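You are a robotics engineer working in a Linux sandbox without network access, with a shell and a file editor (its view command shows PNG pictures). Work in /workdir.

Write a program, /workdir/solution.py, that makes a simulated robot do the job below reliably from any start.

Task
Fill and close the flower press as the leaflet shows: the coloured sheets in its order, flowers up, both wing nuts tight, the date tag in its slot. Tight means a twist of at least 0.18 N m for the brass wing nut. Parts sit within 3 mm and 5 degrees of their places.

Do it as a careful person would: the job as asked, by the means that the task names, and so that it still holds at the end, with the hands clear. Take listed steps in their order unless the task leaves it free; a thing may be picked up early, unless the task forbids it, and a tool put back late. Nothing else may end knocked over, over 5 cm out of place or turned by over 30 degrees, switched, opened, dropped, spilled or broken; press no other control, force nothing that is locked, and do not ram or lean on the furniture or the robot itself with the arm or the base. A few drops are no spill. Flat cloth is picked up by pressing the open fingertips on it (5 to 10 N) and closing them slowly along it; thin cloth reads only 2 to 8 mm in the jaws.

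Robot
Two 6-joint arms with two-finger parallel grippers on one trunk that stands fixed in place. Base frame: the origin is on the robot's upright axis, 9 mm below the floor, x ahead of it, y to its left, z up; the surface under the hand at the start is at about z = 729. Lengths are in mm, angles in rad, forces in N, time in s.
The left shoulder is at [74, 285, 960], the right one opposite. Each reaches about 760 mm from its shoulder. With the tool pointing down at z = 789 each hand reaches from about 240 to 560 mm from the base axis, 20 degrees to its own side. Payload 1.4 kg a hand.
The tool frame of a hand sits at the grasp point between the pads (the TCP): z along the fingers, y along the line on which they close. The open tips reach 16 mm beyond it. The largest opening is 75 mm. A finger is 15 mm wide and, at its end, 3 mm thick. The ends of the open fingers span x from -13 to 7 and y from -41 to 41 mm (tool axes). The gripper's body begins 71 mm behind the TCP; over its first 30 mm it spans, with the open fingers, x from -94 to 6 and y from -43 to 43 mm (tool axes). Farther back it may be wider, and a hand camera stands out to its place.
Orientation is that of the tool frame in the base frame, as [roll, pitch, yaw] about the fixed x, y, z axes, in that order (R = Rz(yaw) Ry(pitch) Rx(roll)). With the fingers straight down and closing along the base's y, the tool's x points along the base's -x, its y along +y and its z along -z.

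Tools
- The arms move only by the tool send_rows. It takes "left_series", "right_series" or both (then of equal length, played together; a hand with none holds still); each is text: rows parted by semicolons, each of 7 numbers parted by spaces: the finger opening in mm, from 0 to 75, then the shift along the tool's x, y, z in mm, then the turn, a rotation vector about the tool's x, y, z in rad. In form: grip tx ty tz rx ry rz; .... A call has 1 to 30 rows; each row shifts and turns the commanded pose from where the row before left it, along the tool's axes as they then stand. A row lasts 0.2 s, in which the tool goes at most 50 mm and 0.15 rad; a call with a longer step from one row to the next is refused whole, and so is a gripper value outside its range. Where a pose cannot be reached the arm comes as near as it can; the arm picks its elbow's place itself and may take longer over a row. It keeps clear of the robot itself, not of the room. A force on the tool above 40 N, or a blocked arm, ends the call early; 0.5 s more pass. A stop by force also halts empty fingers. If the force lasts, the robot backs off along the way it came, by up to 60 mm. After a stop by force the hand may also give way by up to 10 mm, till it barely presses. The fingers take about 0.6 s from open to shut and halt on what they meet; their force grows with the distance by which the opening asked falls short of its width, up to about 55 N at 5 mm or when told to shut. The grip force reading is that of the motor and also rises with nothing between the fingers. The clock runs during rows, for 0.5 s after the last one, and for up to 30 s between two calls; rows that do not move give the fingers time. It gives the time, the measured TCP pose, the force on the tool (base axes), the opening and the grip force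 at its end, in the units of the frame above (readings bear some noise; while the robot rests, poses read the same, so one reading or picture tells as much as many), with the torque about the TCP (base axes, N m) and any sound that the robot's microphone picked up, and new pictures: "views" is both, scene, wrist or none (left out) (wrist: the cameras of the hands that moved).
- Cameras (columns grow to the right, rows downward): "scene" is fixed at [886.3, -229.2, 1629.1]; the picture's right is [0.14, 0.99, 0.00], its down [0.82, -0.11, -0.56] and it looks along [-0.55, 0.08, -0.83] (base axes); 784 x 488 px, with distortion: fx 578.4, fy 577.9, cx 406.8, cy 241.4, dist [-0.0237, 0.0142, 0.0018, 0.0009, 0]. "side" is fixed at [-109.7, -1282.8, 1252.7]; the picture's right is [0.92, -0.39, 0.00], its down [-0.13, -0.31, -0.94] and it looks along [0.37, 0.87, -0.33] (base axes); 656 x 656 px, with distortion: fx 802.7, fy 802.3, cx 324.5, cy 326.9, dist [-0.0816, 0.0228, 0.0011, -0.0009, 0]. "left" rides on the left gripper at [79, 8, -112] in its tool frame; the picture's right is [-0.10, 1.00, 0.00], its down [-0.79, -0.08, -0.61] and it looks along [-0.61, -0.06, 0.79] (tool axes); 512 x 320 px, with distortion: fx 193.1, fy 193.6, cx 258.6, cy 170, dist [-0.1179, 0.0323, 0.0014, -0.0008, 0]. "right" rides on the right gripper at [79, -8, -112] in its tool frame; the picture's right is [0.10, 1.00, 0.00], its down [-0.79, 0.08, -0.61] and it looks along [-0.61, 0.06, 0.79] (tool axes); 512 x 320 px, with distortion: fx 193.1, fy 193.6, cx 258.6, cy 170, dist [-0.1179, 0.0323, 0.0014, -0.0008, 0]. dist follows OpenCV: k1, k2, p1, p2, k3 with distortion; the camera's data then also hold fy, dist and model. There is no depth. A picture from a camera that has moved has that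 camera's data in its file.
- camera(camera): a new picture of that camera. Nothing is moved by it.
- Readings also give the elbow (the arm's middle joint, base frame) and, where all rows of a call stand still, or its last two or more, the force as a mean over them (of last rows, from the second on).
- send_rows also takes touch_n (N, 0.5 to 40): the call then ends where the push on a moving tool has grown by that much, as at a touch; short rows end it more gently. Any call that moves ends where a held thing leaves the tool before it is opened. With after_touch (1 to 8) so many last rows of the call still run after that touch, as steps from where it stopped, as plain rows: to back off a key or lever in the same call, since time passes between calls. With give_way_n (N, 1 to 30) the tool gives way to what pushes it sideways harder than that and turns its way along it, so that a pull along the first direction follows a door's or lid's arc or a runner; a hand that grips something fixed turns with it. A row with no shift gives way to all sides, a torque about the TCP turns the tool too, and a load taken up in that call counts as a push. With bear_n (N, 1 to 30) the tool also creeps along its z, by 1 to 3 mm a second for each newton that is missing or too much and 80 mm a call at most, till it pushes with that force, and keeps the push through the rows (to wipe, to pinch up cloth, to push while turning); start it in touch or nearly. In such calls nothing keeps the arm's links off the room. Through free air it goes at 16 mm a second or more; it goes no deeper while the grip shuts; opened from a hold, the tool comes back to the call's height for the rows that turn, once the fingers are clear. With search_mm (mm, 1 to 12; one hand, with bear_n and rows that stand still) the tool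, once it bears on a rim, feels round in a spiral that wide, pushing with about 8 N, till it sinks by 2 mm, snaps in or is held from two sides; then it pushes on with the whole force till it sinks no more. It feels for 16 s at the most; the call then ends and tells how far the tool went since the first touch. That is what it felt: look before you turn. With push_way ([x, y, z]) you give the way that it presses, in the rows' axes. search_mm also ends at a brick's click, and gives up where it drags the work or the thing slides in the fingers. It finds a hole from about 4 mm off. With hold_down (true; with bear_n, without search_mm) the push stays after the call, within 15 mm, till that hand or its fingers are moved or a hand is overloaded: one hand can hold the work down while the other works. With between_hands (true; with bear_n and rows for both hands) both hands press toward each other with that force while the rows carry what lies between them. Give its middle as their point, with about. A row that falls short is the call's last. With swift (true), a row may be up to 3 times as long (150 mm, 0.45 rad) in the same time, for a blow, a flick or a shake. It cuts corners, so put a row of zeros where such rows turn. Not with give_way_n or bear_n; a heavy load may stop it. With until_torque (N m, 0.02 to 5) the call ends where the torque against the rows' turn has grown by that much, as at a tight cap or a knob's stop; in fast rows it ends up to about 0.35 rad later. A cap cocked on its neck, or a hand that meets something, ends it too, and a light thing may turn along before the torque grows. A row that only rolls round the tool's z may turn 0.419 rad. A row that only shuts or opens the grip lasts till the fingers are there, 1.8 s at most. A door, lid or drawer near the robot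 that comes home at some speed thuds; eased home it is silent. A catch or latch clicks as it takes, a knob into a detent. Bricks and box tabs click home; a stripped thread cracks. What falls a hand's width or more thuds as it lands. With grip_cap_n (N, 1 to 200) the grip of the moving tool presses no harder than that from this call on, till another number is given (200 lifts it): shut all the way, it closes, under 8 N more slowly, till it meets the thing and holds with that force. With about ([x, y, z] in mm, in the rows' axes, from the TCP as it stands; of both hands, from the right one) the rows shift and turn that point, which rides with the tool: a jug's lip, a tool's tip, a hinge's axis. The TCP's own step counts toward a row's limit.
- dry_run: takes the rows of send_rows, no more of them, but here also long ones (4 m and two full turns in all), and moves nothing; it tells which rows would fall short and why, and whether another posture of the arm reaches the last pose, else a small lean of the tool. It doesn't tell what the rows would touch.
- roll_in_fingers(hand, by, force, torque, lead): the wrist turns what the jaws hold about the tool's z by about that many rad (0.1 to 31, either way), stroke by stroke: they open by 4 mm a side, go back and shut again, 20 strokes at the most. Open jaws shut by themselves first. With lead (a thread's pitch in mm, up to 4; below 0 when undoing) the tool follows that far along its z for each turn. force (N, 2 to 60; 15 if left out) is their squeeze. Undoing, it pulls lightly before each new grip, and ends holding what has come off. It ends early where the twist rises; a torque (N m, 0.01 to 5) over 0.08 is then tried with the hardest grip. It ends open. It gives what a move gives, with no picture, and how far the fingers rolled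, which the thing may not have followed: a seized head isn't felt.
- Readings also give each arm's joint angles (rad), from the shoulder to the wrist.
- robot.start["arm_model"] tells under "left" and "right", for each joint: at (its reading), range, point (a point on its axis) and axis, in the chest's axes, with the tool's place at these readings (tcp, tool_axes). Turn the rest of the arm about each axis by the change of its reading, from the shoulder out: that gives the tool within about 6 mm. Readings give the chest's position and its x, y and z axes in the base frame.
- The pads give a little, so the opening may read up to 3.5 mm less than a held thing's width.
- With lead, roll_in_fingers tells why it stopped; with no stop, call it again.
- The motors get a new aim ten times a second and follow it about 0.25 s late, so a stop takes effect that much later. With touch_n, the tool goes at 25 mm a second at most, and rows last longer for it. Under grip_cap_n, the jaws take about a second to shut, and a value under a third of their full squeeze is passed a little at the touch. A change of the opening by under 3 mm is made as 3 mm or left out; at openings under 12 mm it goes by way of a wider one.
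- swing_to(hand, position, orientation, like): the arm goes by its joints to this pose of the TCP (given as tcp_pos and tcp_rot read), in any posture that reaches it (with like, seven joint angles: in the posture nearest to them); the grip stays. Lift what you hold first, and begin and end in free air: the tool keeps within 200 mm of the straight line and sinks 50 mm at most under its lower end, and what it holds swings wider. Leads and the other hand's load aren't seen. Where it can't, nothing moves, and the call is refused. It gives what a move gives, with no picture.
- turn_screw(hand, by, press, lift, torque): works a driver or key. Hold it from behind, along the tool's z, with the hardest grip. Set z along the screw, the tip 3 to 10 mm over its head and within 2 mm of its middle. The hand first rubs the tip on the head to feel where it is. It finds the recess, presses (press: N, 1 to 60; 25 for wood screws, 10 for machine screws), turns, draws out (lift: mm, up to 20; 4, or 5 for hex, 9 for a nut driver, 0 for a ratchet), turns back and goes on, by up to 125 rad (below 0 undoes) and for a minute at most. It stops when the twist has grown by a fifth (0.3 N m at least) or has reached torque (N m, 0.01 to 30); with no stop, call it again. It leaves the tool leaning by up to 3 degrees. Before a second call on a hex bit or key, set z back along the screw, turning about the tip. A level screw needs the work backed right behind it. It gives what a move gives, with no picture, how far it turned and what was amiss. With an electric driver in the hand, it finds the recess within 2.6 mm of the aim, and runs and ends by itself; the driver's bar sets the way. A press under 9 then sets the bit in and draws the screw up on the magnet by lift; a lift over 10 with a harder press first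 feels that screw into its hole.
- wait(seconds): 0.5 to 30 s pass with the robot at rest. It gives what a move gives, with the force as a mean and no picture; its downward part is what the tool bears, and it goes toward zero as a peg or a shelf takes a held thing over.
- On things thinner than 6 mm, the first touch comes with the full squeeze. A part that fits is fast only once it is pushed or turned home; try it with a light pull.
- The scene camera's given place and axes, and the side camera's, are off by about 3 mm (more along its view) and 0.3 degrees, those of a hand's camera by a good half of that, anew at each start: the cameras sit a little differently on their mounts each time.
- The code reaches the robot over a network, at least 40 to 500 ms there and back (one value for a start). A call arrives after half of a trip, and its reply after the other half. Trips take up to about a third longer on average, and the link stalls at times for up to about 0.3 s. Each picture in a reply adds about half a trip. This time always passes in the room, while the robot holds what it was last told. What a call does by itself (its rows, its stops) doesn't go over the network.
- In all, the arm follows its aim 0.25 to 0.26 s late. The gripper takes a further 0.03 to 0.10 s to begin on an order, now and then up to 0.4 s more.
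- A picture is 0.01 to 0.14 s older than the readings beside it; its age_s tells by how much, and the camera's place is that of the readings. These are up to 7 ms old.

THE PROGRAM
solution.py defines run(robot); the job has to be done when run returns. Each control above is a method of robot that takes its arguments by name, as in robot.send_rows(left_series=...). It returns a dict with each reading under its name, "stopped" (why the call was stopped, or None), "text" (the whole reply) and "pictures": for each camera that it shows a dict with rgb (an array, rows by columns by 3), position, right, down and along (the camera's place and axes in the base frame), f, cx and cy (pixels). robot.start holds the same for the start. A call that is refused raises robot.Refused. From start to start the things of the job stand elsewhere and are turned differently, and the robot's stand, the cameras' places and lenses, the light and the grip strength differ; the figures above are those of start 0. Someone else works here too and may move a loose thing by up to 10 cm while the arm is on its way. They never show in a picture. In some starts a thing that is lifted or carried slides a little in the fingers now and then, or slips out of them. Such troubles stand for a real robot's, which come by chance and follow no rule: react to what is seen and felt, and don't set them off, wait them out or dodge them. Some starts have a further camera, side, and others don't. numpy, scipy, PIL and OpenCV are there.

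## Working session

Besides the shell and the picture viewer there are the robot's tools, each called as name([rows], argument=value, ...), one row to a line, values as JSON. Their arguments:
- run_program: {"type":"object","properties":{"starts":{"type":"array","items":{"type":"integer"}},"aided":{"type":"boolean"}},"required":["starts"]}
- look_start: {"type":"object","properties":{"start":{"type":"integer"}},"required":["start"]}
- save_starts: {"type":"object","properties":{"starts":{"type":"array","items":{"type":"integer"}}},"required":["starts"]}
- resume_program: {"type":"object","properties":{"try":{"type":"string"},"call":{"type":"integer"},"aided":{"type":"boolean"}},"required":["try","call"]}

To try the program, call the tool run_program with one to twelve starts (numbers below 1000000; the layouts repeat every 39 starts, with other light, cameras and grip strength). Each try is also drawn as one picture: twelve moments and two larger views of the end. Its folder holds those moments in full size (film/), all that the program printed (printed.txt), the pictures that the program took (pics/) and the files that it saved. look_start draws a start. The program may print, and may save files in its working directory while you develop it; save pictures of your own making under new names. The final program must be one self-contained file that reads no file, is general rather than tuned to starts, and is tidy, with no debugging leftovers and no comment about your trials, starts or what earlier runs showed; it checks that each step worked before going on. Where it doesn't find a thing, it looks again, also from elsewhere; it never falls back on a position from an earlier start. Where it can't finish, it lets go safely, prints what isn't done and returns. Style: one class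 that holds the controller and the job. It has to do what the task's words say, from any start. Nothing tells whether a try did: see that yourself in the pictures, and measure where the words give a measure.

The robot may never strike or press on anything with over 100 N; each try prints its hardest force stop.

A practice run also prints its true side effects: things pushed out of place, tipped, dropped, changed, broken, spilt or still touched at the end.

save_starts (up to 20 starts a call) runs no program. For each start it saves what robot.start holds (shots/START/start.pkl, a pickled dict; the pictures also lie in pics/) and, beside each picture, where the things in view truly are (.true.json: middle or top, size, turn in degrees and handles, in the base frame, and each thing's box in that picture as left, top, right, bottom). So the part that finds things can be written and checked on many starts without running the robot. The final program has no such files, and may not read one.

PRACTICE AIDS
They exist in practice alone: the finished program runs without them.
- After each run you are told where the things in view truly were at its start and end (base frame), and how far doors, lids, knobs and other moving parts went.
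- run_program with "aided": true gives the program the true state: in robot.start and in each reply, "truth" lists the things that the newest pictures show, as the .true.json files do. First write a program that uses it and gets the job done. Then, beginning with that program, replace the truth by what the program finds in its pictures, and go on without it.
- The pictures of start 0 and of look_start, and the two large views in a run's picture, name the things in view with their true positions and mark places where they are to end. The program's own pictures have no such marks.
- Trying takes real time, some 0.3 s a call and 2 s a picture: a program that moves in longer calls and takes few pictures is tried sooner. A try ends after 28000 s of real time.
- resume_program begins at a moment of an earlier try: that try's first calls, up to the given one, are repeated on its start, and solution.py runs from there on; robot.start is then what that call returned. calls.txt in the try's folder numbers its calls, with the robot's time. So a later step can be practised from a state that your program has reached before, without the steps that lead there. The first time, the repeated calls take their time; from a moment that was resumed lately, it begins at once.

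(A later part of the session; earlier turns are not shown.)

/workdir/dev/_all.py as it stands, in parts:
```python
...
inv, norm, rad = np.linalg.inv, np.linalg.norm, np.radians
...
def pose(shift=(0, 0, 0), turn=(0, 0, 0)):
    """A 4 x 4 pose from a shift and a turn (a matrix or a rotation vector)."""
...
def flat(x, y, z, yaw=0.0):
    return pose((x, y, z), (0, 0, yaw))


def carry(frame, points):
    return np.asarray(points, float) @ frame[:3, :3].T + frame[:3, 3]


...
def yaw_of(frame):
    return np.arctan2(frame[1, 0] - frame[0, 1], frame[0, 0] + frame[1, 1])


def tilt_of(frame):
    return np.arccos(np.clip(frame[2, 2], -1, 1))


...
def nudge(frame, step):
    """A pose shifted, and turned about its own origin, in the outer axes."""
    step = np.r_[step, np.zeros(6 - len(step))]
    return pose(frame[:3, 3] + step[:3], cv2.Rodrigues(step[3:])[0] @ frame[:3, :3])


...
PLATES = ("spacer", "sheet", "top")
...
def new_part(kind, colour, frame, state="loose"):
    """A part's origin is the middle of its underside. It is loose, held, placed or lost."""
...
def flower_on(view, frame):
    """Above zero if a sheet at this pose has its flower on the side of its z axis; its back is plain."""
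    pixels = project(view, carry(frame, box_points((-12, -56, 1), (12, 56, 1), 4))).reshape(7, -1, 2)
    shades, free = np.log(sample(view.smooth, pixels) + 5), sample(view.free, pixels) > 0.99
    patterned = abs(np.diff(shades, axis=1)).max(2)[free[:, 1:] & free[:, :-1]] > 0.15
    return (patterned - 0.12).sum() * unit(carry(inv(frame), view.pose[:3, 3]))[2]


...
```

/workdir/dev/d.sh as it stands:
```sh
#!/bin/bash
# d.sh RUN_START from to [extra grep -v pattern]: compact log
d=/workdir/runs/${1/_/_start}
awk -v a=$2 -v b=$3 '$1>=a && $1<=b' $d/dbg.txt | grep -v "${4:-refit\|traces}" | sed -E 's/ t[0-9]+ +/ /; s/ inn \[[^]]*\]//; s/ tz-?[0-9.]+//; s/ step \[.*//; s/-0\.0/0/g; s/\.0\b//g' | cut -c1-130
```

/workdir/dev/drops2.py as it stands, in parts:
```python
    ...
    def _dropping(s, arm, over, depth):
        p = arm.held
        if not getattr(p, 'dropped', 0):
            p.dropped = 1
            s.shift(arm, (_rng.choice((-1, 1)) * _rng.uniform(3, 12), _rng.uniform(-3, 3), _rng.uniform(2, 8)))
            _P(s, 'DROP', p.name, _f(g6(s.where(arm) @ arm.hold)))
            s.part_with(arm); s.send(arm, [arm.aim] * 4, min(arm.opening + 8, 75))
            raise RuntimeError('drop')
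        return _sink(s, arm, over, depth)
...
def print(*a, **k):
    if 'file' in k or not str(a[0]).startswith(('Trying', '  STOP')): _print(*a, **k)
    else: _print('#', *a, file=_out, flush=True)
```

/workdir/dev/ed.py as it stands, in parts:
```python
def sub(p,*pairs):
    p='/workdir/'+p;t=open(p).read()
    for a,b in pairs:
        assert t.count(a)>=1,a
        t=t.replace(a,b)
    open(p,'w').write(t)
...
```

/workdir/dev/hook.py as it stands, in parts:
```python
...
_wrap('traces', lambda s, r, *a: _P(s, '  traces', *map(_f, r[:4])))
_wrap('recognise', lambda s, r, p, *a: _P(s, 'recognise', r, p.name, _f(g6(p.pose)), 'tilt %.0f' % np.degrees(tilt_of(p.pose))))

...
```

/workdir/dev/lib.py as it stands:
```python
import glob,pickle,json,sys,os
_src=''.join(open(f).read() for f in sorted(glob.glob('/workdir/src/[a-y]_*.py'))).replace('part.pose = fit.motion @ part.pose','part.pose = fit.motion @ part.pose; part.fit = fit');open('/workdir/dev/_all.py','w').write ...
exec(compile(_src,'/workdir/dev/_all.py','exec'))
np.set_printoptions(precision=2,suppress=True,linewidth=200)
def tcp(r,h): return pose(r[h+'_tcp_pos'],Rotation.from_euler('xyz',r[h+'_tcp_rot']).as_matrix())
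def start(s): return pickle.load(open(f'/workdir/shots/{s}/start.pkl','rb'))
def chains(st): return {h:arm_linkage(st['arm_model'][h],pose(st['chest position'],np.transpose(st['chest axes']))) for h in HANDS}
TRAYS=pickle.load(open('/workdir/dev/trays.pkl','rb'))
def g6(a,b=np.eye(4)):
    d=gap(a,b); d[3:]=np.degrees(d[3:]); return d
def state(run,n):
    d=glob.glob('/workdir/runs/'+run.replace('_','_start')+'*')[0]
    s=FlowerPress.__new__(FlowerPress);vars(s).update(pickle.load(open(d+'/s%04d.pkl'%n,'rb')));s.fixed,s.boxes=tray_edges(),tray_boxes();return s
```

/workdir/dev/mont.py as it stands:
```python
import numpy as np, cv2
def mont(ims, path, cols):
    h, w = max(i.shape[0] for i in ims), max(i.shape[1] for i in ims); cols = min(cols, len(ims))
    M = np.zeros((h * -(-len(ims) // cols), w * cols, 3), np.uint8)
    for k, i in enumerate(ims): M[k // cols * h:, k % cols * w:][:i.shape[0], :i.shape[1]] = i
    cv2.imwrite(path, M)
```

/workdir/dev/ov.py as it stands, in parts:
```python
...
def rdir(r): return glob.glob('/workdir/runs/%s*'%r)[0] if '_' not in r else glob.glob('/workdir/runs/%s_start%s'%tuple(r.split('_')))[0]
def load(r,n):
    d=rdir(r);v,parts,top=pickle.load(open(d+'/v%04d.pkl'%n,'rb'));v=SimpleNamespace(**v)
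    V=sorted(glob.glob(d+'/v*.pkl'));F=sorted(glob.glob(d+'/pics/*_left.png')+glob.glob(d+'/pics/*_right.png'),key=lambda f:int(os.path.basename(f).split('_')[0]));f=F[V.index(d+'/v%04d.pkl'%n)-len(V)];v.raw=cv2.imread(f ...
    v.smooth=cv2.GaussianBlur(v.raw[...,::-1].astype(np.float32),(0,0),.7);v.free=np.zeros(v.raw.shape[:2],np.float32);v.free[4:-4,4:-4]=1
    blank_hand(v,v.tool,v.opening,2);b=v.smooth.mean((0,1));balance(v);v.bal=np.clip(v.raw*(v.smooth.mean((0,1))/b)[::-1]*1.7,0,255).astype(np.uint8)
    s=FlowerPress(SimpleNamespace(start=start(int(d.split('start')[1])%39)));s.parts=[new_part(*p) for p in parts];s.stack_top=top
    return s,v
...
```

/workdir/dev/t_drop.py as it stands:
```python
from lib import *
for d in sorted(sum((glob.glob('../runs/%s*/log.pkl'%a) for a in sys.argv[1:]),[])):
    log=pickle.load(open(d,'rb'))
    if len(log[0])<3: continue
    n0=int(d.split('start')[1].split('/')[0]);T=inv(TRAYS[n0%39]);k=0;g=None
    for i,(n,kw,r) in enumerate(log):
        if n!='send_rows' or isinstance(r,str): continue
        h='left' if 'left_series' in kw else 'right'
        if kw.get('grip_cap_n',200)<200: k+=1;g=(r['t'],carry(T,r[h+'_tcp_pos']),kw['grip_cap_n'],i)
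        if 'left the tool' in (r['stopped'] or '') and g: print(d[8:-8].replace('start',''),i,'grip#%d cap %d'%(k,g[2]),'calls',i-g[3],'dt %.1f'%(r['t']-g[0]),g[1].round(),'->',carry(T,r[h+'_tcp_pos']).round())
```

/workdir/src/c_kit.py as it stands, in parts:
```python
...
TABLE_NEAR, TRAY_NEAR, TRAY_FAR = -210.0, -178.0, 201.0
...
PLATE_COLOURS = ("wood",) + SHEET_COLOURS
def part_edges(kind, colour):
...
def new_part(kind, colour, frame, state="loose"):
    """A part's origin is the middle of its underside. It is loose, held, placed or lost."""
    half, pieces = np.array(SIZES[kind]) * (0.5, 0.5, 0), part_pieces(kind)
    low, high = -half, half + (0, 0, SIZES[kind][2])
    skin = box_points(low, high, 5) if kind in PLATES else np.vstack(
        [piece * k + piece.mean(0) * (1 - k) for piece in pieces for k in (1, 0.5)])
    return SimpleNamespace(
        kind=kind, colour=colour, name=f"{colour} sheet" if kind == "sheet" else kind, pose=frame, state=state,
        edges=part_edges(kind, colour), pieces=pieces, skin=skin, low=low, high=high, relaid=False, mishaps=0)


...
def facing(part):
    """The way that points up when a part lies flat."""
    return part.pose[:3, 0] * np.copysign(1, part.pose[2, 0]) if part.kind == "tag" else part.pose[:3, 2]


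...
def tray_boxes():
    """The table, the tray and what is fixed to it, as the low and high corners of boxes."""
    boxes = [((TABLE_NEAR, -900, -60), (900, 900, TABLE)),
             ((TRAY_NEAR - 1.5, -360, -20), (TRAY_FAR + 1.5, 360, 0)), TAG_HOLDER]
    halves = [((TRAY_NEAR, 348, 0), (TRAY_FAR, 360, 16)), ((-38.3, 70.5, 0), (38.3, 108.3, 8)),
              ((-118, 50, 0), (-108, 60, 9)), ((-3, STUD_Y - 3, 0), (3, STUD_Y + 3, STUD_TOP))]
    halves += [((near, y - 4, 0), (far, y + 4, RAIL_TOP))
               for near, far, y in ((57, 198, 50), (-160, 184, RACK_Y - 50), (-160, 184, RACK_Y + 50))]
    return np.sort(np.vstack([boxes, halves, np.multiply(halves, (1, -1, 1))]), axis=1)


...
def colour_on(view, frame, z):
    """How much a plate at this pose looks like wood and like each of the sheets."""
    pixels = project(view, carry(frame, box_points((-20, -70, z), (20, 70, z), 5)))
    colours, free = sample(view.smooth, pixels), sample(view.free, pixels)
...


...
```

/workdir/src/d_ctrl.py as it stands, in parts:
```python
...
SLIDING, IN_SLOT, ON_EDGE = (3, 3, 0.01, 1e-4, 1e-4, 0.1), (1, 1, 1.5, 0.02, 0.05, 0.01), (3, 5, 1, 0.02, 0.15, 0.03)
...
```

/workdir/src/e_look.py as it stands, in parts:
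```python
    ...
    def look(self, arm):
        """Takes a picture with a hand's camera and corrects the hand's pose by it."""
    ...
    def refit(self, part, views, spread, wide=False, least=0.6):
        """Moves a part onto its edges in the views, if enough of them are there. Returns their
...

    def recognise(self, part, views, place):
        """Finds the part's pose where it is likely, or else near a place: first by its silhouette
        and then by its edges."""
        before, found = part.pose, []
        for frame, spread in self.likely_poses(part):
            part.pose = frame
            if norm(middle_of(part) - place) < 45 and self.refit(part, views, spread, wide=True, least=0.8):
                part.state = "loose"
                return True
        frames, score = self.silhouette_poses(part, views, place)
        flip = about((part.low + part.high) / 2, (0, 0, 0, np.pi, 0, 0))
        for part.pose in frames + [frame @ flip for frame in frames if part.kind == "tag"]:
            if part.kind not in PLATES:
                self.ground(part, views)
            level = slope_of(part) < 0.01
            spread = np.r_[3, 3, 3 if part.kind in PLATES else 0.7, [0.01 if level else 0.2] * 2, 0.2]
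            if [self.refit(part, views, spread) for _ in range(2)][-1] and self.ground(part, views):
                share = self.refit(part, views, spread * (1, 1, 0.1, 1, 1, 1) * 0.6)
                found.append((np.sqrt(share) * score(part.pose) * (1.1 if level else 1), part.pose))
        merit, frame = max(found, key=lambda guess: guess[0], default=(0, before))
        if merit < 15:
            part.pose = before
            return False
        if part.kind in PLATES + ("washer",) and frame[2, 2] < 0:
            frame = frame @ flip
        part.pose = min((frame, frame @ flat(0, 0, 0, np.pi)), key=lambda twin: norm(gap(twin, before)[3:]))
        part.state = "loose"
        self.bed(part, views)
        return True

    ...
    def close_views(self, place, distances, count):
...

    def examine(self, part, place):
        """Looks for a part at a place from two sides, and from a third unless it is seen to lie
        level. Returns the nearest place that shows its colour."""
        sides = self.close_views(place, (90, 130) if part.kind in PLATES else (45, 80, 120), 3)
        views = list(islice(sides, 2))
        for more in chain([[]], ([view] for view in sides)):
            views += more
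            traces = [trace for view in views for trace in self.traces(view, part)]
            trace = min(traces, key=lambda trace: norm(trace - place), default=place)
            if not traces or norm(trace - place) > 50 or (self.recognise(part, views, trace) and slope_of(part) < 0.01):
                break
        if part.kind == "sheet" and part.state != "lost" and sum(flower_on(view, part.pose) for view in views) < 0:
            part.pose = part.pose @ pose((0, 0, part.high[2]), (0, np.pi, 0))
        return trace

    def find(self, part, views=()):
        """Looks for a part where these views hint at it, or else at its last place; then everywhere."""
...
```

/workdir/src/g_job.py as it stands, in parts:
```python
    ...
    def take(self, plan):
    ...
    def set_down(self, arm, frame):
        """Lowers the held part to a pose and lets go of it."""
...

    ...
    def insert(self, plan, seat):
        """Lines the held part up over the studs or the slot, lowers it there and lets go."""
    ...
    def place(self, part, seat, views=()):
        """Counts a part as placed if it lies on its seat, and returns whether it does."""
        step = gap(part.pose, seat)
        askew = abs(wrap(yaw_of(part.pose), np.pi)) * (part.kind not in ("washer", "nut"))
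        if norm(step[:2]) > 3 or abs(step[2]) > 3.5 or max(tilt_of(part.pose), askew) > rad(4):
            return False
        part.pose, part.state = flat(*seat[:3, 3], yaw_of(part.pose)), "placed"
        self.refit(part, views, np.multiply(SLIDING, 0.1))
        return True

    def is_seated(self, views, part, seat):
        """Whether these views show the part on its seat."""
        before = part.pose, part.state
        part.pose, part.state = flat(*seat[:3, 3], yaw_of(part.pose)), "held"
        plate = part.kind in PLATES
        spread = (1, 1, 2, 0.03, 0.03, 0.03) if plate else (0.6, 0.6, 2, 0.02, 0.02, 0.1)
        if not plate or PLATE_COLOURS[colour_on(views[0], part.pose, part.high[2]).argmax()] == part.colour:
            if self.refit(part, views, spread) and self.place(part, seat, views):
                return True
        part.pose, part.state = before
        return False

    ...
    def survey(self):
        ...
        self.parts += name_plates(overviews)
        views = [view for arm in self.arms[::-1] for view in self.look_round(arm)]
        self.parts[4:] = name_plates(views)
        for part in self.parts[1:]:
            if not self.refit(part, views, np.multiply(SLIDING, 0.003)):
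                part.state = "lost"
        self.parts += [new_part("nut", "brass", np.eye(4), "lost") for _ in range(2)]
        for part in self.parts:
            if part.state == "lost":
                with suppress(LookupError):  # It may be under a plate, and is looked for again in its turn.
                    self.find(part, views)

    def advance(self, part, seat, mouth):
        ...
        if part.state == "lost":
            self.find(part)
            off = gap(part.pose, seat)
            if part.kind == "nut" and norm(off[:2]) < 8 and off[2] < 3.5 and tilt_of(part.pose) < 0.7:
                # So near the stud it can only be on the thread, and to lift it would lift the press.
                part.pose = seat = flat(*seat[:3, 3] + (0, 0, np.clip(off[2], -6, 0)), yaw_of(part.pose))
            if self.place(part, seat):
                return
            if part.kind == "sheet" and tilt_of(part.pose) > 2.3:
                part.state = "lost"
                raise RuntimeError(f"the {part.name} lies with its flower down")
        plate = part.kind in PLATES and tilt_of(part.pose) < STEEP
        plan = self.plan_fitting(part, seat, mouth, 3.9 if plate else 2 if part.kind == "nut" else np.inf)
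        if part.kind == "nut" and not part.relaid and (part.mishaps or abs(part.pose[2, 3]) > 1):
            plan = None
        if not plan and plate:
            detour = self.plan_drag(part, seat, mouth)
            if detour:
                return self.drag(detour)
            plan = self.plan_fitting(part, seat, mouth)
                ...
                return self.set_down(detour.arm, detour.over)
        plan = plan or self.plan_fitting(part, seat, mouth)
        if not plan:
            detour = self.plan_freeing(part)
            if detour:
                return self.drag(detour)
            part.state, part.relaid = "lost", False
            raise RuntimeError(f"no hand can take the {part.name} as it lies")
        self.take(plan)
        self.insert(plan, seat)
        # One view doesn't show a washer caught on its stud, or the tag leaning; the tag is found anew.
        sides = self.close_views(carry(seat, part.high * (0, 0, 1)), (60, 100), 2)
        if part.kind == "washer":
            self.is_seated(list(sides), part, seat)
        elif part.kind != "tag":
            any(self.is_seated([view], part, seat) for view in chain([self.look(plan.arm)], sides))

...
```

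```bash
cd /workdir/dev && for s in 2001 2002 2003 2004 2005 2006; do echo "-- $s"; grep -h "DROP\|recognise\|approach\|^#\|seated" ../runs/051_start$s/dbg.txt | sed -E 's/ t[0-9]+ +/ /; s/\.[0-9]//g; s/recognise/rec/' | cut -c1-90 | awk '{k=$0; sub(/^[0-9]+ /,"",k); if(!(k in s)){s[k]=1; print}}' | head -16; done; python3 t_drop.py 0[2-5] 2>/dev/null | cut -c1-120
```

```text
-- 2001
33 rec True nut [-170 -71 -0 0 -0 7] tilt 0
44 rec True nut [-163 112 -0 0 -0 -85] tilt 0
44 approach left spacer [-123 178 22 -90 12 -0] 66 
66 DROP spacer [-3 0 82 0 -0 -0]
# Trying again: drop.
86 rec False spacer [-3 0 82 0 -0 -0] tilt 0
98 rec True spacer [-49 4 8 0 -16 -2] tilt 17
102 rec True spacer [-50 4 8 0 -16 -2] tilt 17
102 approach right spacer [-53 37 24 87 -12 16] 66 
127 seated True [0 -0 14 0 0 0]
127 approach right pink sheet [57 -245 21 90 0 0] 66 
#   STOP 139 stopped in row 5 (right hand): the held thing left the tool; the commanded po
# Trying again: the right arm didn't finish a move (stopped in row 5 (right hand): the hel
149 rec True pink sheet [62 -245 9 -0 0 0] tilt 0
149 approach right pink sheet [62 -247 22 90 12 -0] 66 
167 DROP pink sheet [-5 -2 82 -0 0 0]
-- 2002
33 rec True nut [-172 -53 -0 -0 0 63] tilt 0
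44 rec True nut [-177 44 -0 0 -0 61] tilt 0
44 approach left spacer [-123 248 22 -90 24 -0] 66 
66 DROP spacer [14 -0 84 -0 -0 -0]
# Trying again: drop.
78 rec True spacer [44 4 13 -0 -0 0] tilt 0
78 approach left spacer [44 8 31 -89 34 -0] 66 
#   STOP 95 stopped in row 2 (left hand): the held thing left the tool; the commanded pose
# Trying again: the left arm didn't finish a move (stopped in row 2 (left hand): the held 
146 rec False spacer [-4 -1 94 1 0 -1] tilt 1
-- 2003
30 rec True nut [-87 1 -0 0 0 22] tilt 0
46 rec True nut [-113 124 -0 0 0 -12] tilt 0
46 approach left spacer [-123 246 21 -90 0 -0] 66 
64 DROP spacer [11 0 85 0 -0 0]
# Trying again: drop.
73 rec True spacer [40 -0 13 0 0 0] tilt 0
73 approach right spacer [40 -1 31 90 12 -0] 66 
101 seated True [0 0 14 0 0 -0]
101 approach right pink sheet [57 -245 21 90 0 0] 66 
119 DROP pink sheet [-11 -3 77 -0 0 0]
131 rec True pink sheet [-44 -6 10 -0 -22 -0] tilt 23
135 rec True pink sheet [-43 -6 9 -0 -21 -0] tilt 21
# Trying again: the pink sheet lies with its flower down.
143 rec True pink sheet [-44 -6 10 -0 -22 -0] tilt 22
155 rec True pink sheet [-43 -6 10 0 -21 -0] tilt 21
159 rec True pink sheet [-43 -6 10 -0 -21 -0] tilt 22
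-- 2004
33 rec True nut [-67 -76 -0 0 -0 -43] tilt 0
41 rec True nut [54 -119 -0 -0 0 -4] tilt 0
41 approach left spacer [-123 247 22 -90 12 -0] 66 
66 DROP spacer [7 1 84 -0 -0 0]
# Trying again: drop.
78 rec True spacer [36 2 13 -0 0 0] tilt 0
78 approach right spacer [36 1 29 -89 0 0] 66 
101 seated True [-0 -0 14 0 0 179]
101 approach right pink sheet [57 -245 21 90 0 0] 66 
119 DROP pink sheet [9 -1 83 -0 -0 0]
128 rec True pink sheet [38 -1 18 -0 0 -0] tilt 0
# Trying again: the pink sheet lies with its flower down.
136 rec True pink sheet [39 -1 16 0 5 -0] tilt 6
140 rec True pink sheet [39 -1 17 0 4 -0] tilt 4
148 rec True pink sheet [38 -1 17 0 3 -0] tilt 4
160 rec True pink sheet [39 -1 16 0 4 -0] tilt 5
-- 2005
33 rec True nut [-50 -55 -4 -0 0 -7] tilt 0
44 rec True nut [-161 109 -0 -0 0 83] tilt 0
44 approach left spacer [-123 247 22 -90 12 -0] 66 
62 DROP spacer [-7 3 80 0 0 -0]
# Trying again: drop.
71 rec False spacer [-7 3 80 0 0 -0] tilt 1
83 rec True spacer [-18 9 -67 0 -0 -0] tilt 0
# Trying again: no hand can take the spacer as it lies.
99 rec False spacer [-18 9 -67 0 -0 -0] tilt 0
115 rec True spacer [-41 7 14 -0 0 -0] tilt 0
115 approach left spacer [-41 8 31 -90 12 0] 66 
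138 seated True [0 -0 14 -0 -0 -0]
138 approach right pink sheet [57 -248 22 90 24 0] 66 
167 DROP pink sheet [6 0 83 -0 -0 -0]
179 rec True pink sheet [40 -2 17 0 3 0] tilt 4
183 rec True pink sheet [40 -2 16 -0 5 0] tilt 5
-- 2006
30 rec True nut [-170 57 0 -7 2 -46] tilt 8
34 rec True nut [-170 58 -0 -0 -0 -50] tilt 0
42 rec True nut [-132 102 -0 -0 0 10] tilt 0
42 approach left spacer [-123 216 21 -90 0 -0] 66 
60 DROP spacer [-7 0 77 1 0 -0]
# Trying again: drop.
69 rec True spacer [-37 2 12 0 -27 0] tilt 28
73 rec True spacer [-36 2 10 -0 -23 0] tilt 24
73 approach right spacer [-42 3 25 90 0 19] 66 
110 seated True [0 0 14 0 0 0]
110 approach right pink sheet [57 -245 21 90 0 0] 66 
128 DROP pink sheet [6 5 80 -0 -0 -0]
140 rec True pink sheet [36 6 17 0 6 -0] tilt 6
144 rec True pink sheet [36 6 16 0 6 -0] tilt 6
# Trying again: the pink sheet lies with its flower down.
152 rec True pink sheet [36 6 17 -0 3 -0] tilt 4
024_50 166 grip#6 cap 5 calls 4 dt 6.6 [ 148. -248.   13.] -> [ 46. -73. 112.]
024_55 301 grip#8 cap 5 calls 36 dt 56.3 [ -30. -276.   38.] -> [ -32. -276.   52.]
024_55 318 grip#9 cap 5 calls 4 dt 5.7 [ -26. -238.   41.] -> [ -17. -190.  136.]
024_58 228 grip#7 cap 7 calls 4 dt 5.3 [91.  4. 36.] -> [  3.   5. 129.]
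027_50 81 grip#1 cap 40 calls 72 dt 112.2 [-112.  -15.   48.] -> [-116.  -14.   79.]
028_50 13 grip#1 cap 40 calls 4 dt 5.5 [-113.  -15.   48.] -> [-79. -11. 150.]
031_118 188 grip#6 cap 5 calls 4 dt 5.1 [  65. -278.   38.] -> [  61. -276.  112.]
031_118 549 grip#14 cap 20 calls 1 dt 1.4 [-188.   16.   30.] -> [-187.   14.   60.]
031_133 619 grip#15 cap 20 calls 78 dt 184.4 [-138. -237.   17.] -> [  6. -60.  85.]
032_147 304 grip#12 cap 20 calls 9 dt 17.9 [-117.   65.   14.] -> [ 6. 89. 74.]
035_202 213 grip#8 cap 5 calls 2 dt 2.8 [ -37. -251.   32.] -> [ -38. -251.   50.]
035_202 228 grip#9 cap 5 calls 4 dt 5.4 [ -26. -252.   40.] -> [ -19. -230.  134.]
035_204 79 grip#2 cap 5 calls 4 dt 4.5 [  57. -250.   15.] -> [  56. -242.  108.]
035_209 318 grip#12 cap 20 calls 22 dt 32.2 [-113.  -59.   30.] -> [ -0. -79.  80.]
036_212 32 grip#1 cap 7 calls 2 dt 1.9 [-126.  206.   30.] -> [-127.  205.   49.]
036_213 58 grip#2 cap 5 calls 4 dt 5.4 [  56. -251.   30.] -> [  27. -150.  124.]
036_214 717 grip#16 cap 20 calls 1 dt 2.9 [-2. 87. 89.] -> [ -4. -82. 127.]
037_220 236 grip#8 cap 5 calls 4 dt 4.8 [ -33. -255.   13.] -> [ -17. -151.  108.]
038_231 60 grip#2 cap 5 calls 4 dt 5.3 [  51. -240.    4.] -> [  45. -216.  100.]
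038_263 79 grip#3 cap 7 calls 2 dt 2.5 [-34. 281.  24.] -> [-36. 281.  42.]
038_263 121 grip#5 cap 5 calls 10 dt 16.3 [-122. -243.   26.] -> [ 2. -3. 46.]
038_265 340 grip#12 cap 20 calls 8 dt 11.8 [-110.  -60.   22.] -> [  2. -86.  76.]
038_271 57 grip#2 cap 5 calls 4 dt 4.6 [  59. -245.   15.] -> [  58. -231.  110.]
039_5032 438 grip#13 cap 20 calls 1 dt 1.5 [-188.   17.   30.] -> [-186.   15.   63.]
039_5033 225 grip#7 cap 7 calls 4 dt 6.5 [ 73. -70.  29.] -> [  2. -70. 114.]
041_5054 100 grip#4 cap 5 calls 4 dt 6.4 [-122. -253.   40.] -> [ -2.  10. 123.]
049_5062 101 grip#2 cap 5 calls 24 dt 39.6 [  60. -250.   26.] -> [  7. -13. 117.]
049_5064 473 grip#14 cap 20 calls 1 dt 2.5 [-26. 249.  31.] -> [-25. 247. 130.]
050_5067 286 grip#8 cap 5 calls 10 dt 15.3 [ -40. -242.   12.] -> [-0.  5. 89.]
050_5068 88 grip#2 cap 5 calls 4 dt 7.3 [  60. -244.   12.] -> [  60. -243.  108.]
050_5068 665 grip#16 cap 20 calls 1 dt 2.9 [  -0. -121.   12.] -> [  -0. -120.  108.]
050_5068 721 grip#18 cap 20 calls 3 dt 6.6 [ -29. -241.    9.] -> [ -41. -252.  106.]
051_2001 139 grip#3 cap 5 calls 4 dt 4.8 [  56. -248.    7.] -> [  57. -249.  102.]
051_2002 95 grip#2 cap 7 calls 6 dt 6.4 [45.  2. 44.] -> [ -7.  -3. 125.]
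```

```bash
cd /workdir/dev && cat > /tmp/t.py <<'E'
from ov import *
ims=[]
for s in range(2001,2007):
    r='051_%d'%s; V=sorted(glob.glob(rdir(r)+'/v*.pkl')); _,v=load(r,int(V[-2][-8:-4])); ims.append(v.bal)
mont(ims,'/workdir/v/m.png',3)
E
PYTHONPATH=.:$PYTHONPATH python3 /tmp/t.py
```

```text
(no output)
```

View /workdir/v/m.png

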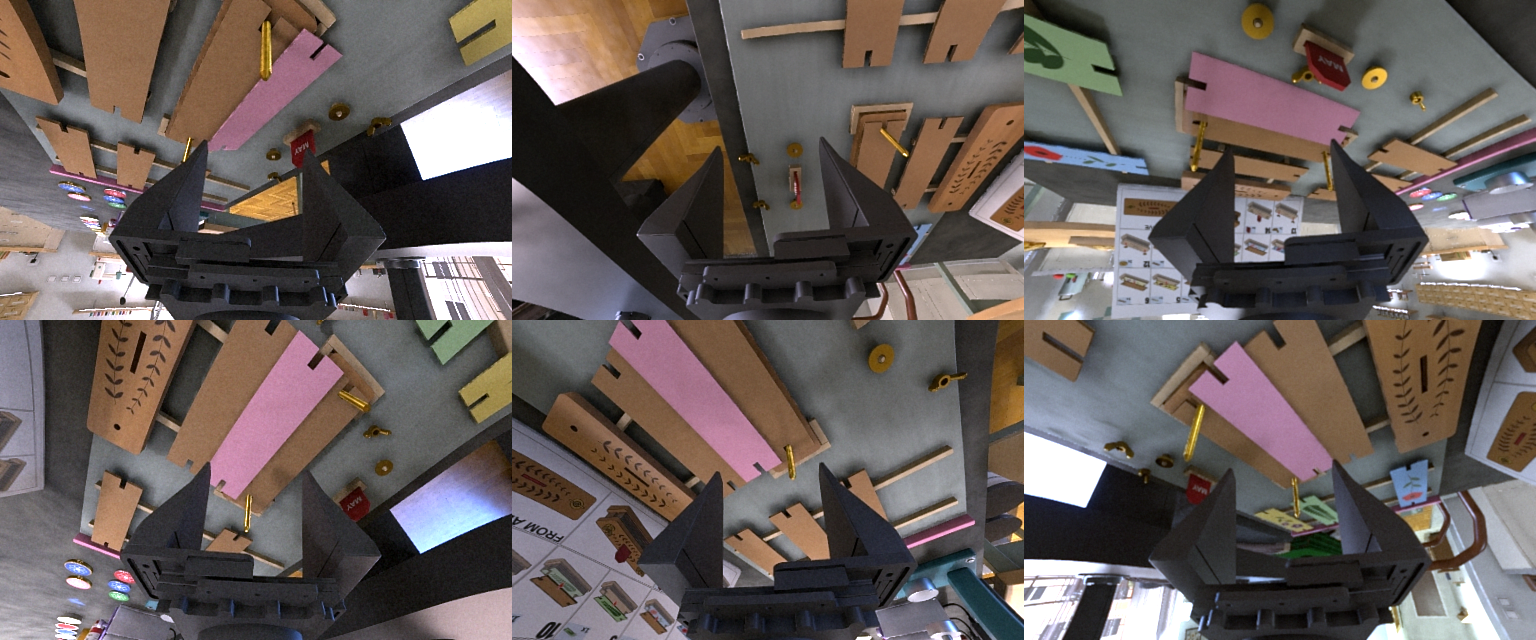

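```bash
cd /workdir/dev && cat > /tmp/t.py <<'E'
from ov import *
import re
bad=[];n=0;low=[]
for d in sorted(glob.glob('../runs/03[5-9]_*')+glob.glob('../runs/04[019]_*')+glob.glob('../runs/050_*')):
    if not os.path.exists(d+'/dbg.txt'): continue
    r=d.split('/')[-1].replace('start','')
    for l in open(d+'/dbg.txt'):
        m=re.match(r'(\d+) t\d+ +sink (\w+ sheet)',l)
        if m:
            try: s,v=load(r,int(m[1]))
            except Exception as e: continue
            p=[p for p in s.parts if p.state=='held'][0]; f=flower_on(v,p.pose); n+=1; low.append((round(f),r,m[2]))
print(n,sorted(low)[:8])
for d in sorted(glob.glob('../runs/051_*')+glob.glob('../runs/032_start10[0-9][0-9]')):
    r=d.split('/')[-1].replace('start','');L=open(d+'/dbg.txt').read().split('\n');out=[]
    for i,l in enumerate(L):
        m=re.match(r'(\d+) t\d+ +find (spacer|top)',l)
        if m and os.path.exists(d+'/s%04d.pkl'%int(m[1])):
            s=state(r,int(m[1]));ns=[int(x.split()[0]) for x in L[i:] if ' look ' in x][:2]
            s.parts=[new_part(p.kind,p.colour,p.pose,p.state) for p in s.parts]
            p=[p for p in s.parts if p.state=='lost' and p.kind==m[2]][0];seat=flat(0,0,s.stack_top)
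            if norm(p.pose[:2,3])<90:
                p.fit=SimpleNamespace(share=-1); ok=s.is_seated([load(r,k)[1] for k in ns],p,seat); out.append('%s %s %s %.2f'%(m[1],m[2],ok,p.fit.share))
    print(r,out)
E
PYTHONPATH=.:$PYTHONPATH python3 /tmp/t.py
```

```text
253 [(18, '049_5062', 'pink sheet'), (20, '039_5035', 'pink sheet'), (22, '041_5057', 'pink sheet'), (22, '041_5058', 'blue sheet'), (25, '039_5032', 'pink sheet'), (26, '039_5035', 'blue sheet'), (26, '049_5062', 'blue sheet'), (26, '049_5062', 'pink sheet')]
032_1014 ['41 spacer True 0.33', '212 spacer False -1.00', '399 top False 0.24']
032_1021 ['130 spacer False -1.00', '311 spacer False 0.30', '438 spacer False -1.00', '445 spacer False -1.00', '449 spacer False -1.00', '453 spacer False -1.00', '458 spacer False -1.00', '463 spacer False -1.00', '467 spacer False -1.00', '472 spacer False -1.00', '571 spacer False -1.00']
032_1025 ['44 spacer False 0.51', '104 spacer False -1.00', '272 spacer True 0.96']
032_1032 ['154 spacer False -1.00', '405 spacer False -1.00', '567 top False 0.21', '583 top False -1.00']
051_2001 ['67 spacer False -1.00']
051_2002 ['67 spacer False 0.10', '96 spacer True 0.84']
051_2003 ['65 spacer False 0.46']
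051_2004 ['67 spacer False 0.46']
051_2005 ['63 spacer False 0.45', '83 spacer False 0.65']
051_2006 ['61 spacer False 0.44']
```

```bash
cd /workdir/dev && ./d.sh 032_1014 38 60 'refit\|traces\|shift\|grip\|pre-open' | head -12; ./d.sh 032_1025 268 290 'refit\|traces\|shift\|grip\|pre-open' | head -12
```

```text
38 look r [-122.5 242.6 33.5 90.2 0 -0.1] n179 1.00 o51.6 F [0.9 1.2 -1.8]
38 insert [0 -1.3 85.3 90 0 0]
39 DROP spacer [-39 71.9 106.4 -0.8 0.9 -0.6]
41 !! insert drop
41 !! advance drop
41 ===== spacer
41 find spacer
43 look r [-33.3 81.2 103.8 59.9 0.1 0.1] n282 0.88 o75 F [-0.4 -0.5 1.6]
45 look r [-66.4 87.7 96.5 -29.8 24.8 0.1] n416 0.94 o75 F [0.2 -0.3 0.2]
45 recognise True spacer [-37.9 71.4 15 0 0 -0.3] tilt 0
45 approach right spacer [-37.5 139.1 26 89.7 0 0] 66 
47 look r [-35.6 138.9 55.9 89.5 0 0.4] n299 0.96 o66.2 F [-1.2 -0.8 2.4]
269 look r [85.2 -1.3 33.4 89.8 -0.2 -0.4] n155 0.97 o51.6 F [-0.5 0.4 -2.5]
269 insert [0 -1.3 85.3 90 0 0]
270 DROP spacer [-1.4 -5.3 107.3 -1.2 1.4 1.2]
272 !! insert drop
272 !! advance drop
272 ===== spacer
272 find spacer
274 look r [4.8 3 124.1 60 -0.3 -0.1] n279 0.85 o75.2 F [-3.9 -2.9 -0.2]
276 look r [-17 20.3 123.5 -59.8 24.6 -0.9] n267 0.81 o75.2 F [-0.4 -0.1 1.1]
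276 recognise True spacer [-1.1 -1.1 26.2 0.2 5.2 0.1] tilt 5
278 look r [-30.4 -6.3 120.6 -0.2 24.5 0.6] n363 0.83 o75.2 F [-1 0.4 1.2]
278 recognise True spacer [-0.8 -0.7 31.4 0 0 0.3] tilt 0
```

```bash
cd /workdir/dev && cat > /tmp/t.py <<'E'
from ov import *
import re,collections
def sh(s,p,views):
    p.pose,p.state=flat(0,0,s.stack_top,yaw_of(p.pose)),'held'
    r=s.refit(p,views,(1,1,2,.03,.03,.03),least=0); g=g6(p.pose,flat(0,0,s.stack_top))
    p.pose=flat(0,0,s.stack_top); r2=s.refit(p,views,np.multiply(SLIDING,.1),least=0)
    return r,r2,g
for d in sorted(glob.glob('../runs/051_*')+glob.glob('../runs/032_start10[0-9][0-9]')):
    r=d.split('/')[-1].replace('start','');L=open(d+'/dbg.txt').read().split('\n');out=[]
    for i,l in enumerate(L):
        m=re.match(r'(\d+) t\d+ +find (spacer|top)',l)
        if m and os.path.exists(d+'/s%04d.pkl'%int(m[1])):
            s=state(r,int(m[1]));ns=[int(x.split()[0]) for x in L[i:] if ' look ' in x][:2]
            s.parts=[new_part(p.kind,p.colour,p.pose,p.state) for p in s.parts]
            p=[p for p in s.parts if p.state=='lost' and p.kind==m[2]][0]
            if norm(p.pose[:2,3])<90: out.append('%s%s %.2f/%.2f'%(m[1],m[2][0],*sh(s,p,[load(r,k)[1] for k in ns])[:2]))
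    print(r,*out)
R=collections.defaultdict(list)
for d in sorted(glob.glob('../runs/049_*')+glob.glob('../runs/050_*')):
    r=d.split('/')[-1].replace('start','');k=0
    for l in open(d+'/dbg.txt'):
        m=re.match(r'(\d+) t\d+ +seated True',l)
        if m:
            s,v=load(r,int(m[1])); p=[p for p in s.parts if p.state=='lost' and p.kind in PLATES]
            if p and p[0].colour=='wood': R[p[0].kind,s.stack_top==14].append(sh(s,p[0],[v])[:2])
for k,x in R.items(): print(k,len(x),np.percentile(x,(0,10,50),axis=0).T.tolist())
E
PYTHONPATH=.:$PYTHONPATH python3 /tmp/t.py | sed -E 's/(\.[0-9][0-9])[0-9]+/\1/g'
```

```text
032_1014 41s 0.62/0.46 212s 0.56/0.56 399t 0.24/0.10
032_1021 130s 0.97/0.55 311s 0.00/0.00 438s 0.84/0.81 445s 0.92/0.66 449s 0.87/0.64 453s 0.74/0.48 458s 0.66/0.56 463s 0.84/0.65 467s 0.69/0.44 472s 0.81/0.52 571s 0.69/0.68
032_1025 44s 0.51/0.30 104s 0.74/0.34 272s 0.93/0.95
032_1032 154s 0.66/0.51 405s 0.81/0.74 567t 0.21/0.12 583t 0.28/0.20
051_2001 67s 0.60/0.52
051_2002 67s 0.10/0.08 96s 0.85/0.84
051_2003 65s 0.46/0.27
051_2004 67s 0.46/0.20
051_2005 63s 0.45/0.26 83s 0.65/0.42
051_2006 61s 0.44/0.26
('spacer', True) 16 [[0.76, 0.88, 0.92], [0.81, 0.83, 0.89]]
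('spacer', np.False_) 60 [[0.80, 0.86, 0.93], [0.76, 0.85, 0.91]]
('top', np.False_) 14 [[0.88, 0.91, 0.93], [0.67, 0.87, 0.92]]
```

```bash
cd /workdir/dev && cat > /tmp/e.py <<'E'
from ed import *
sub('src/c_kit.py', ("(TABLE_NEAR, -900, -60)", "(TABLE_NEAR, -900, -700)"),
('''A part's origin is the middle of its underside. It is loose, held, placed or lost."""''',
 '''A part's origin is the middle of its underside. It is loose, held, placed or lost; an overturned
    sheet has its flower on that side."""'''),
("""        edges=part_edges(kind, colour), pieces=pieces, skin=skin, low=low, high=high, relaid=False, mishaps=0)""",
 """        edges=part_edges(kind, colour), pieces=pieces, skin=skin, low=low, high=high,
        overturned=False, relaid=False, mishaps=0)"""))
sub('src/e_look.py', ('''        if part.kind == "sheet" and part.state != "lost" and sum(flower_on(view, part.pose) for view in views) < 0:
            part.pose = part.pose @ pose((0, 0, part.high[2]), (0, np.pi, 0))
''', '''        if part.kind == "sheet" and part.state != "lost":
            part.overturned = sum(flower_on(view, part.pose) for view in views) < 0
'''))
sub('src/f_plan.py', ("np.copysign(1, part.pose[2, 0])", "np.copysign(np.pi - 1 if part.overturned else 1, part.pose[2, 0])"))
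sub('src/g_job.py', ('''            if part.kind == "sheet" and tilt_of(part.pose) > 2.3:
                part.state = "lost"
                raise RuntimeError(f"the {part.name} lies with its flower down")
''', ''),
('''        if part.state == "lost":
            self.find(part)
            off =''', '''        sides = self.close_views(carry(seat, part.high * (0, 0, 1)), (60, 100), 2)
        if part.state == "lost":
            self.find(part)
            off ='''),
('''        sides = self.close_views(carry(seat, part.high * (0, 0, 1)), (60, 100), 2)
        if part.kind == "washer":
            self.is_seated(list(sides), part, seat)
''', '''        if part.kind == "washer":
            self.is_seated(list(sides()), part, seat)
'''),
('''chain([self.look(plan.arm)], sides))''', '''chain([self.look(plan.arm)], sides()))'''),
('''        sides = self.close_views(carry(seat, part.high * (0, 0, 1)), (60, 100), 2)
        if part.state == "lost":
''', '''        sides = lambda: self.close_views(carry(seat, part.high * (0, 0, 1)), (60, 100), 2)
        if part.state == "lost":
            # Wood that has fallen onto its seat may not stand out by its colour.
            if part.colour == "wood" and norm(part.pose[:2, 3]) < 25 and self.is_seated(list(sides()), part, seat):
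                return
'''),
('''        self.take(plan)
        self.insert(plan, seat)
''', '''        self.take(plan)
        if part.overturned:  # Laid off centre on the studs' ends, a sheet rolls over onto its other face.
            return self.set_down(plan.arm, nudge(plan.over, (8, 0, 4)))
        self.insert(plan, seat)
'''),
('''        if norm(step[:2]) > 3 or abs(step[2]) > 3.5 or''', '''        if part.overturned or norm(step[:2]) > 3 or abs(step[2]) > 3.5 or'''),
('''        if not plate or PLATE_COLOURS[colour_on(views[0], part.pose, part.high[2]).argmax()] == part.colour:
            if self.refit(part, views, spread) and self.place(part, seat, views):
''', '''        colour = PLATE_COLOURS[np.argmax(sum(colour_on(view, part.pose, part.high[2]) for view in views))]
        if not plate or colour == part.colour:
            least = 0.72 if part.colour == "wood" else 0.6
            if self.refit(part, views, spread, least=least) and self.place(part, seat, views):
'''))
E
PYTHONPATH=.:$PYTHONPATH python3 /tmp/e.py; cd /workdir; sed -i "s/'tilt %.0f' % np.degrees(tilt_of(p.pose))))/'tilt %.0f' % np.degrees(tilt_of(p.pose)), 'OVER' * bool(p.overturned)))/" dev/hook.py; sed -i "s/if not getattr(p, 'dropped', 0):/if not getattr(p, 'dropped', 0) and (p.kind == 'sheet' or _rng.random() < .35):/" dev/drops2.py; dev/build.sh dev/hook.py dev/drops2.py; awk 'length>120' src/*.py; sed -n '/def advance/,/def install/p' src/g_job.py
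```

```text
2018 solution.py
    def advance(self, part, seat, mouth):
        """Takes a part one step nearer to its seat: into reach, upright, or onto the seat."""
        sides = lambda: self.close_views(carry(seat, part.high * (0, 0, 1)), (60, 100), 2)
        if part.state == "lost":
            # Wood that has fallen onto its seat may not stand out by its colour.
            if part.colour == "wood" and norm(part.pose[:2, 3]) < 25 and self.is_seated(list(sides()), part, seat):
                return
            self.find(part)
            off = gap(part.pose, seat)
            if part.kind == "nut" and norm(off[:2]) < 8 and off[2] < 3.5 and tilt_of(part.pose) < 0.7:
                # So near the stud it can only be on the thread, and to lift it would lift the press.
                part.pose = seat = flat(*seat[:3, 3] + (0, 0, np.clip(off[2], -6, 0)), yaw_of(part.pose))
            if self.place(part, seat):
                return
        plate = part.kind in PLATES and tilt_of(part.pose) < STEEP
        plan = self.plan_fitting(part, seat, mouth, 3.9 if plate else 2 if part.kind == "nut" else np.inf)
        if part.kind == "nut" and not part.relaid and (part.mishaps or abs(part.pose[2, 3]) > 1):
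            plan = None
        if not plan and plate:
            detour = self.plan_drag(part, seat, mouth)
            if detour:
                return self.drag(detour)
            plan = self.plan_fitting(part, seat, mouth)
        if not plan and not (part.relaid and tilt_of(part.pose) < 0.1):
            detour = self.plan_relay(part, seat, mouth)
            if detour:
                self.take(detour)
                part.relaid = True
                return self.set_down(detour.arm, detour.over)
        plan = plan or self.plan_fitting(part, seat, mouth)
        if not plan:
            detour = self.plan_freeing(part)
            if detour:
                return self.drag(detour)
            part.state, part.relaid = "lost", False
            raise RuntimeError(f"no hand can take the {part.name} as it lies")
        self.take(plan)
        if part.overturned:  # Laid off centre on the studs' ends, a sheet rolls over onto its other face.
            return self.set_down(plan.arm, nudge(plan.over, (8, 0, 4)))
        self.insert(plan, seat)
        # One view doesn't show a washer caught on its stud, or the tag leaning; the tag is found anew.
        if part.kind == "washer":
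            self.is_seated(list(sides()), part, seat)
        elif part.kind != "tag":
            any(self.is_seated([view], part, seat) for view in chain([self.look(plan.arm)], sides()))

    def install(self, part, seat, mouth=STUD_TOP):
```

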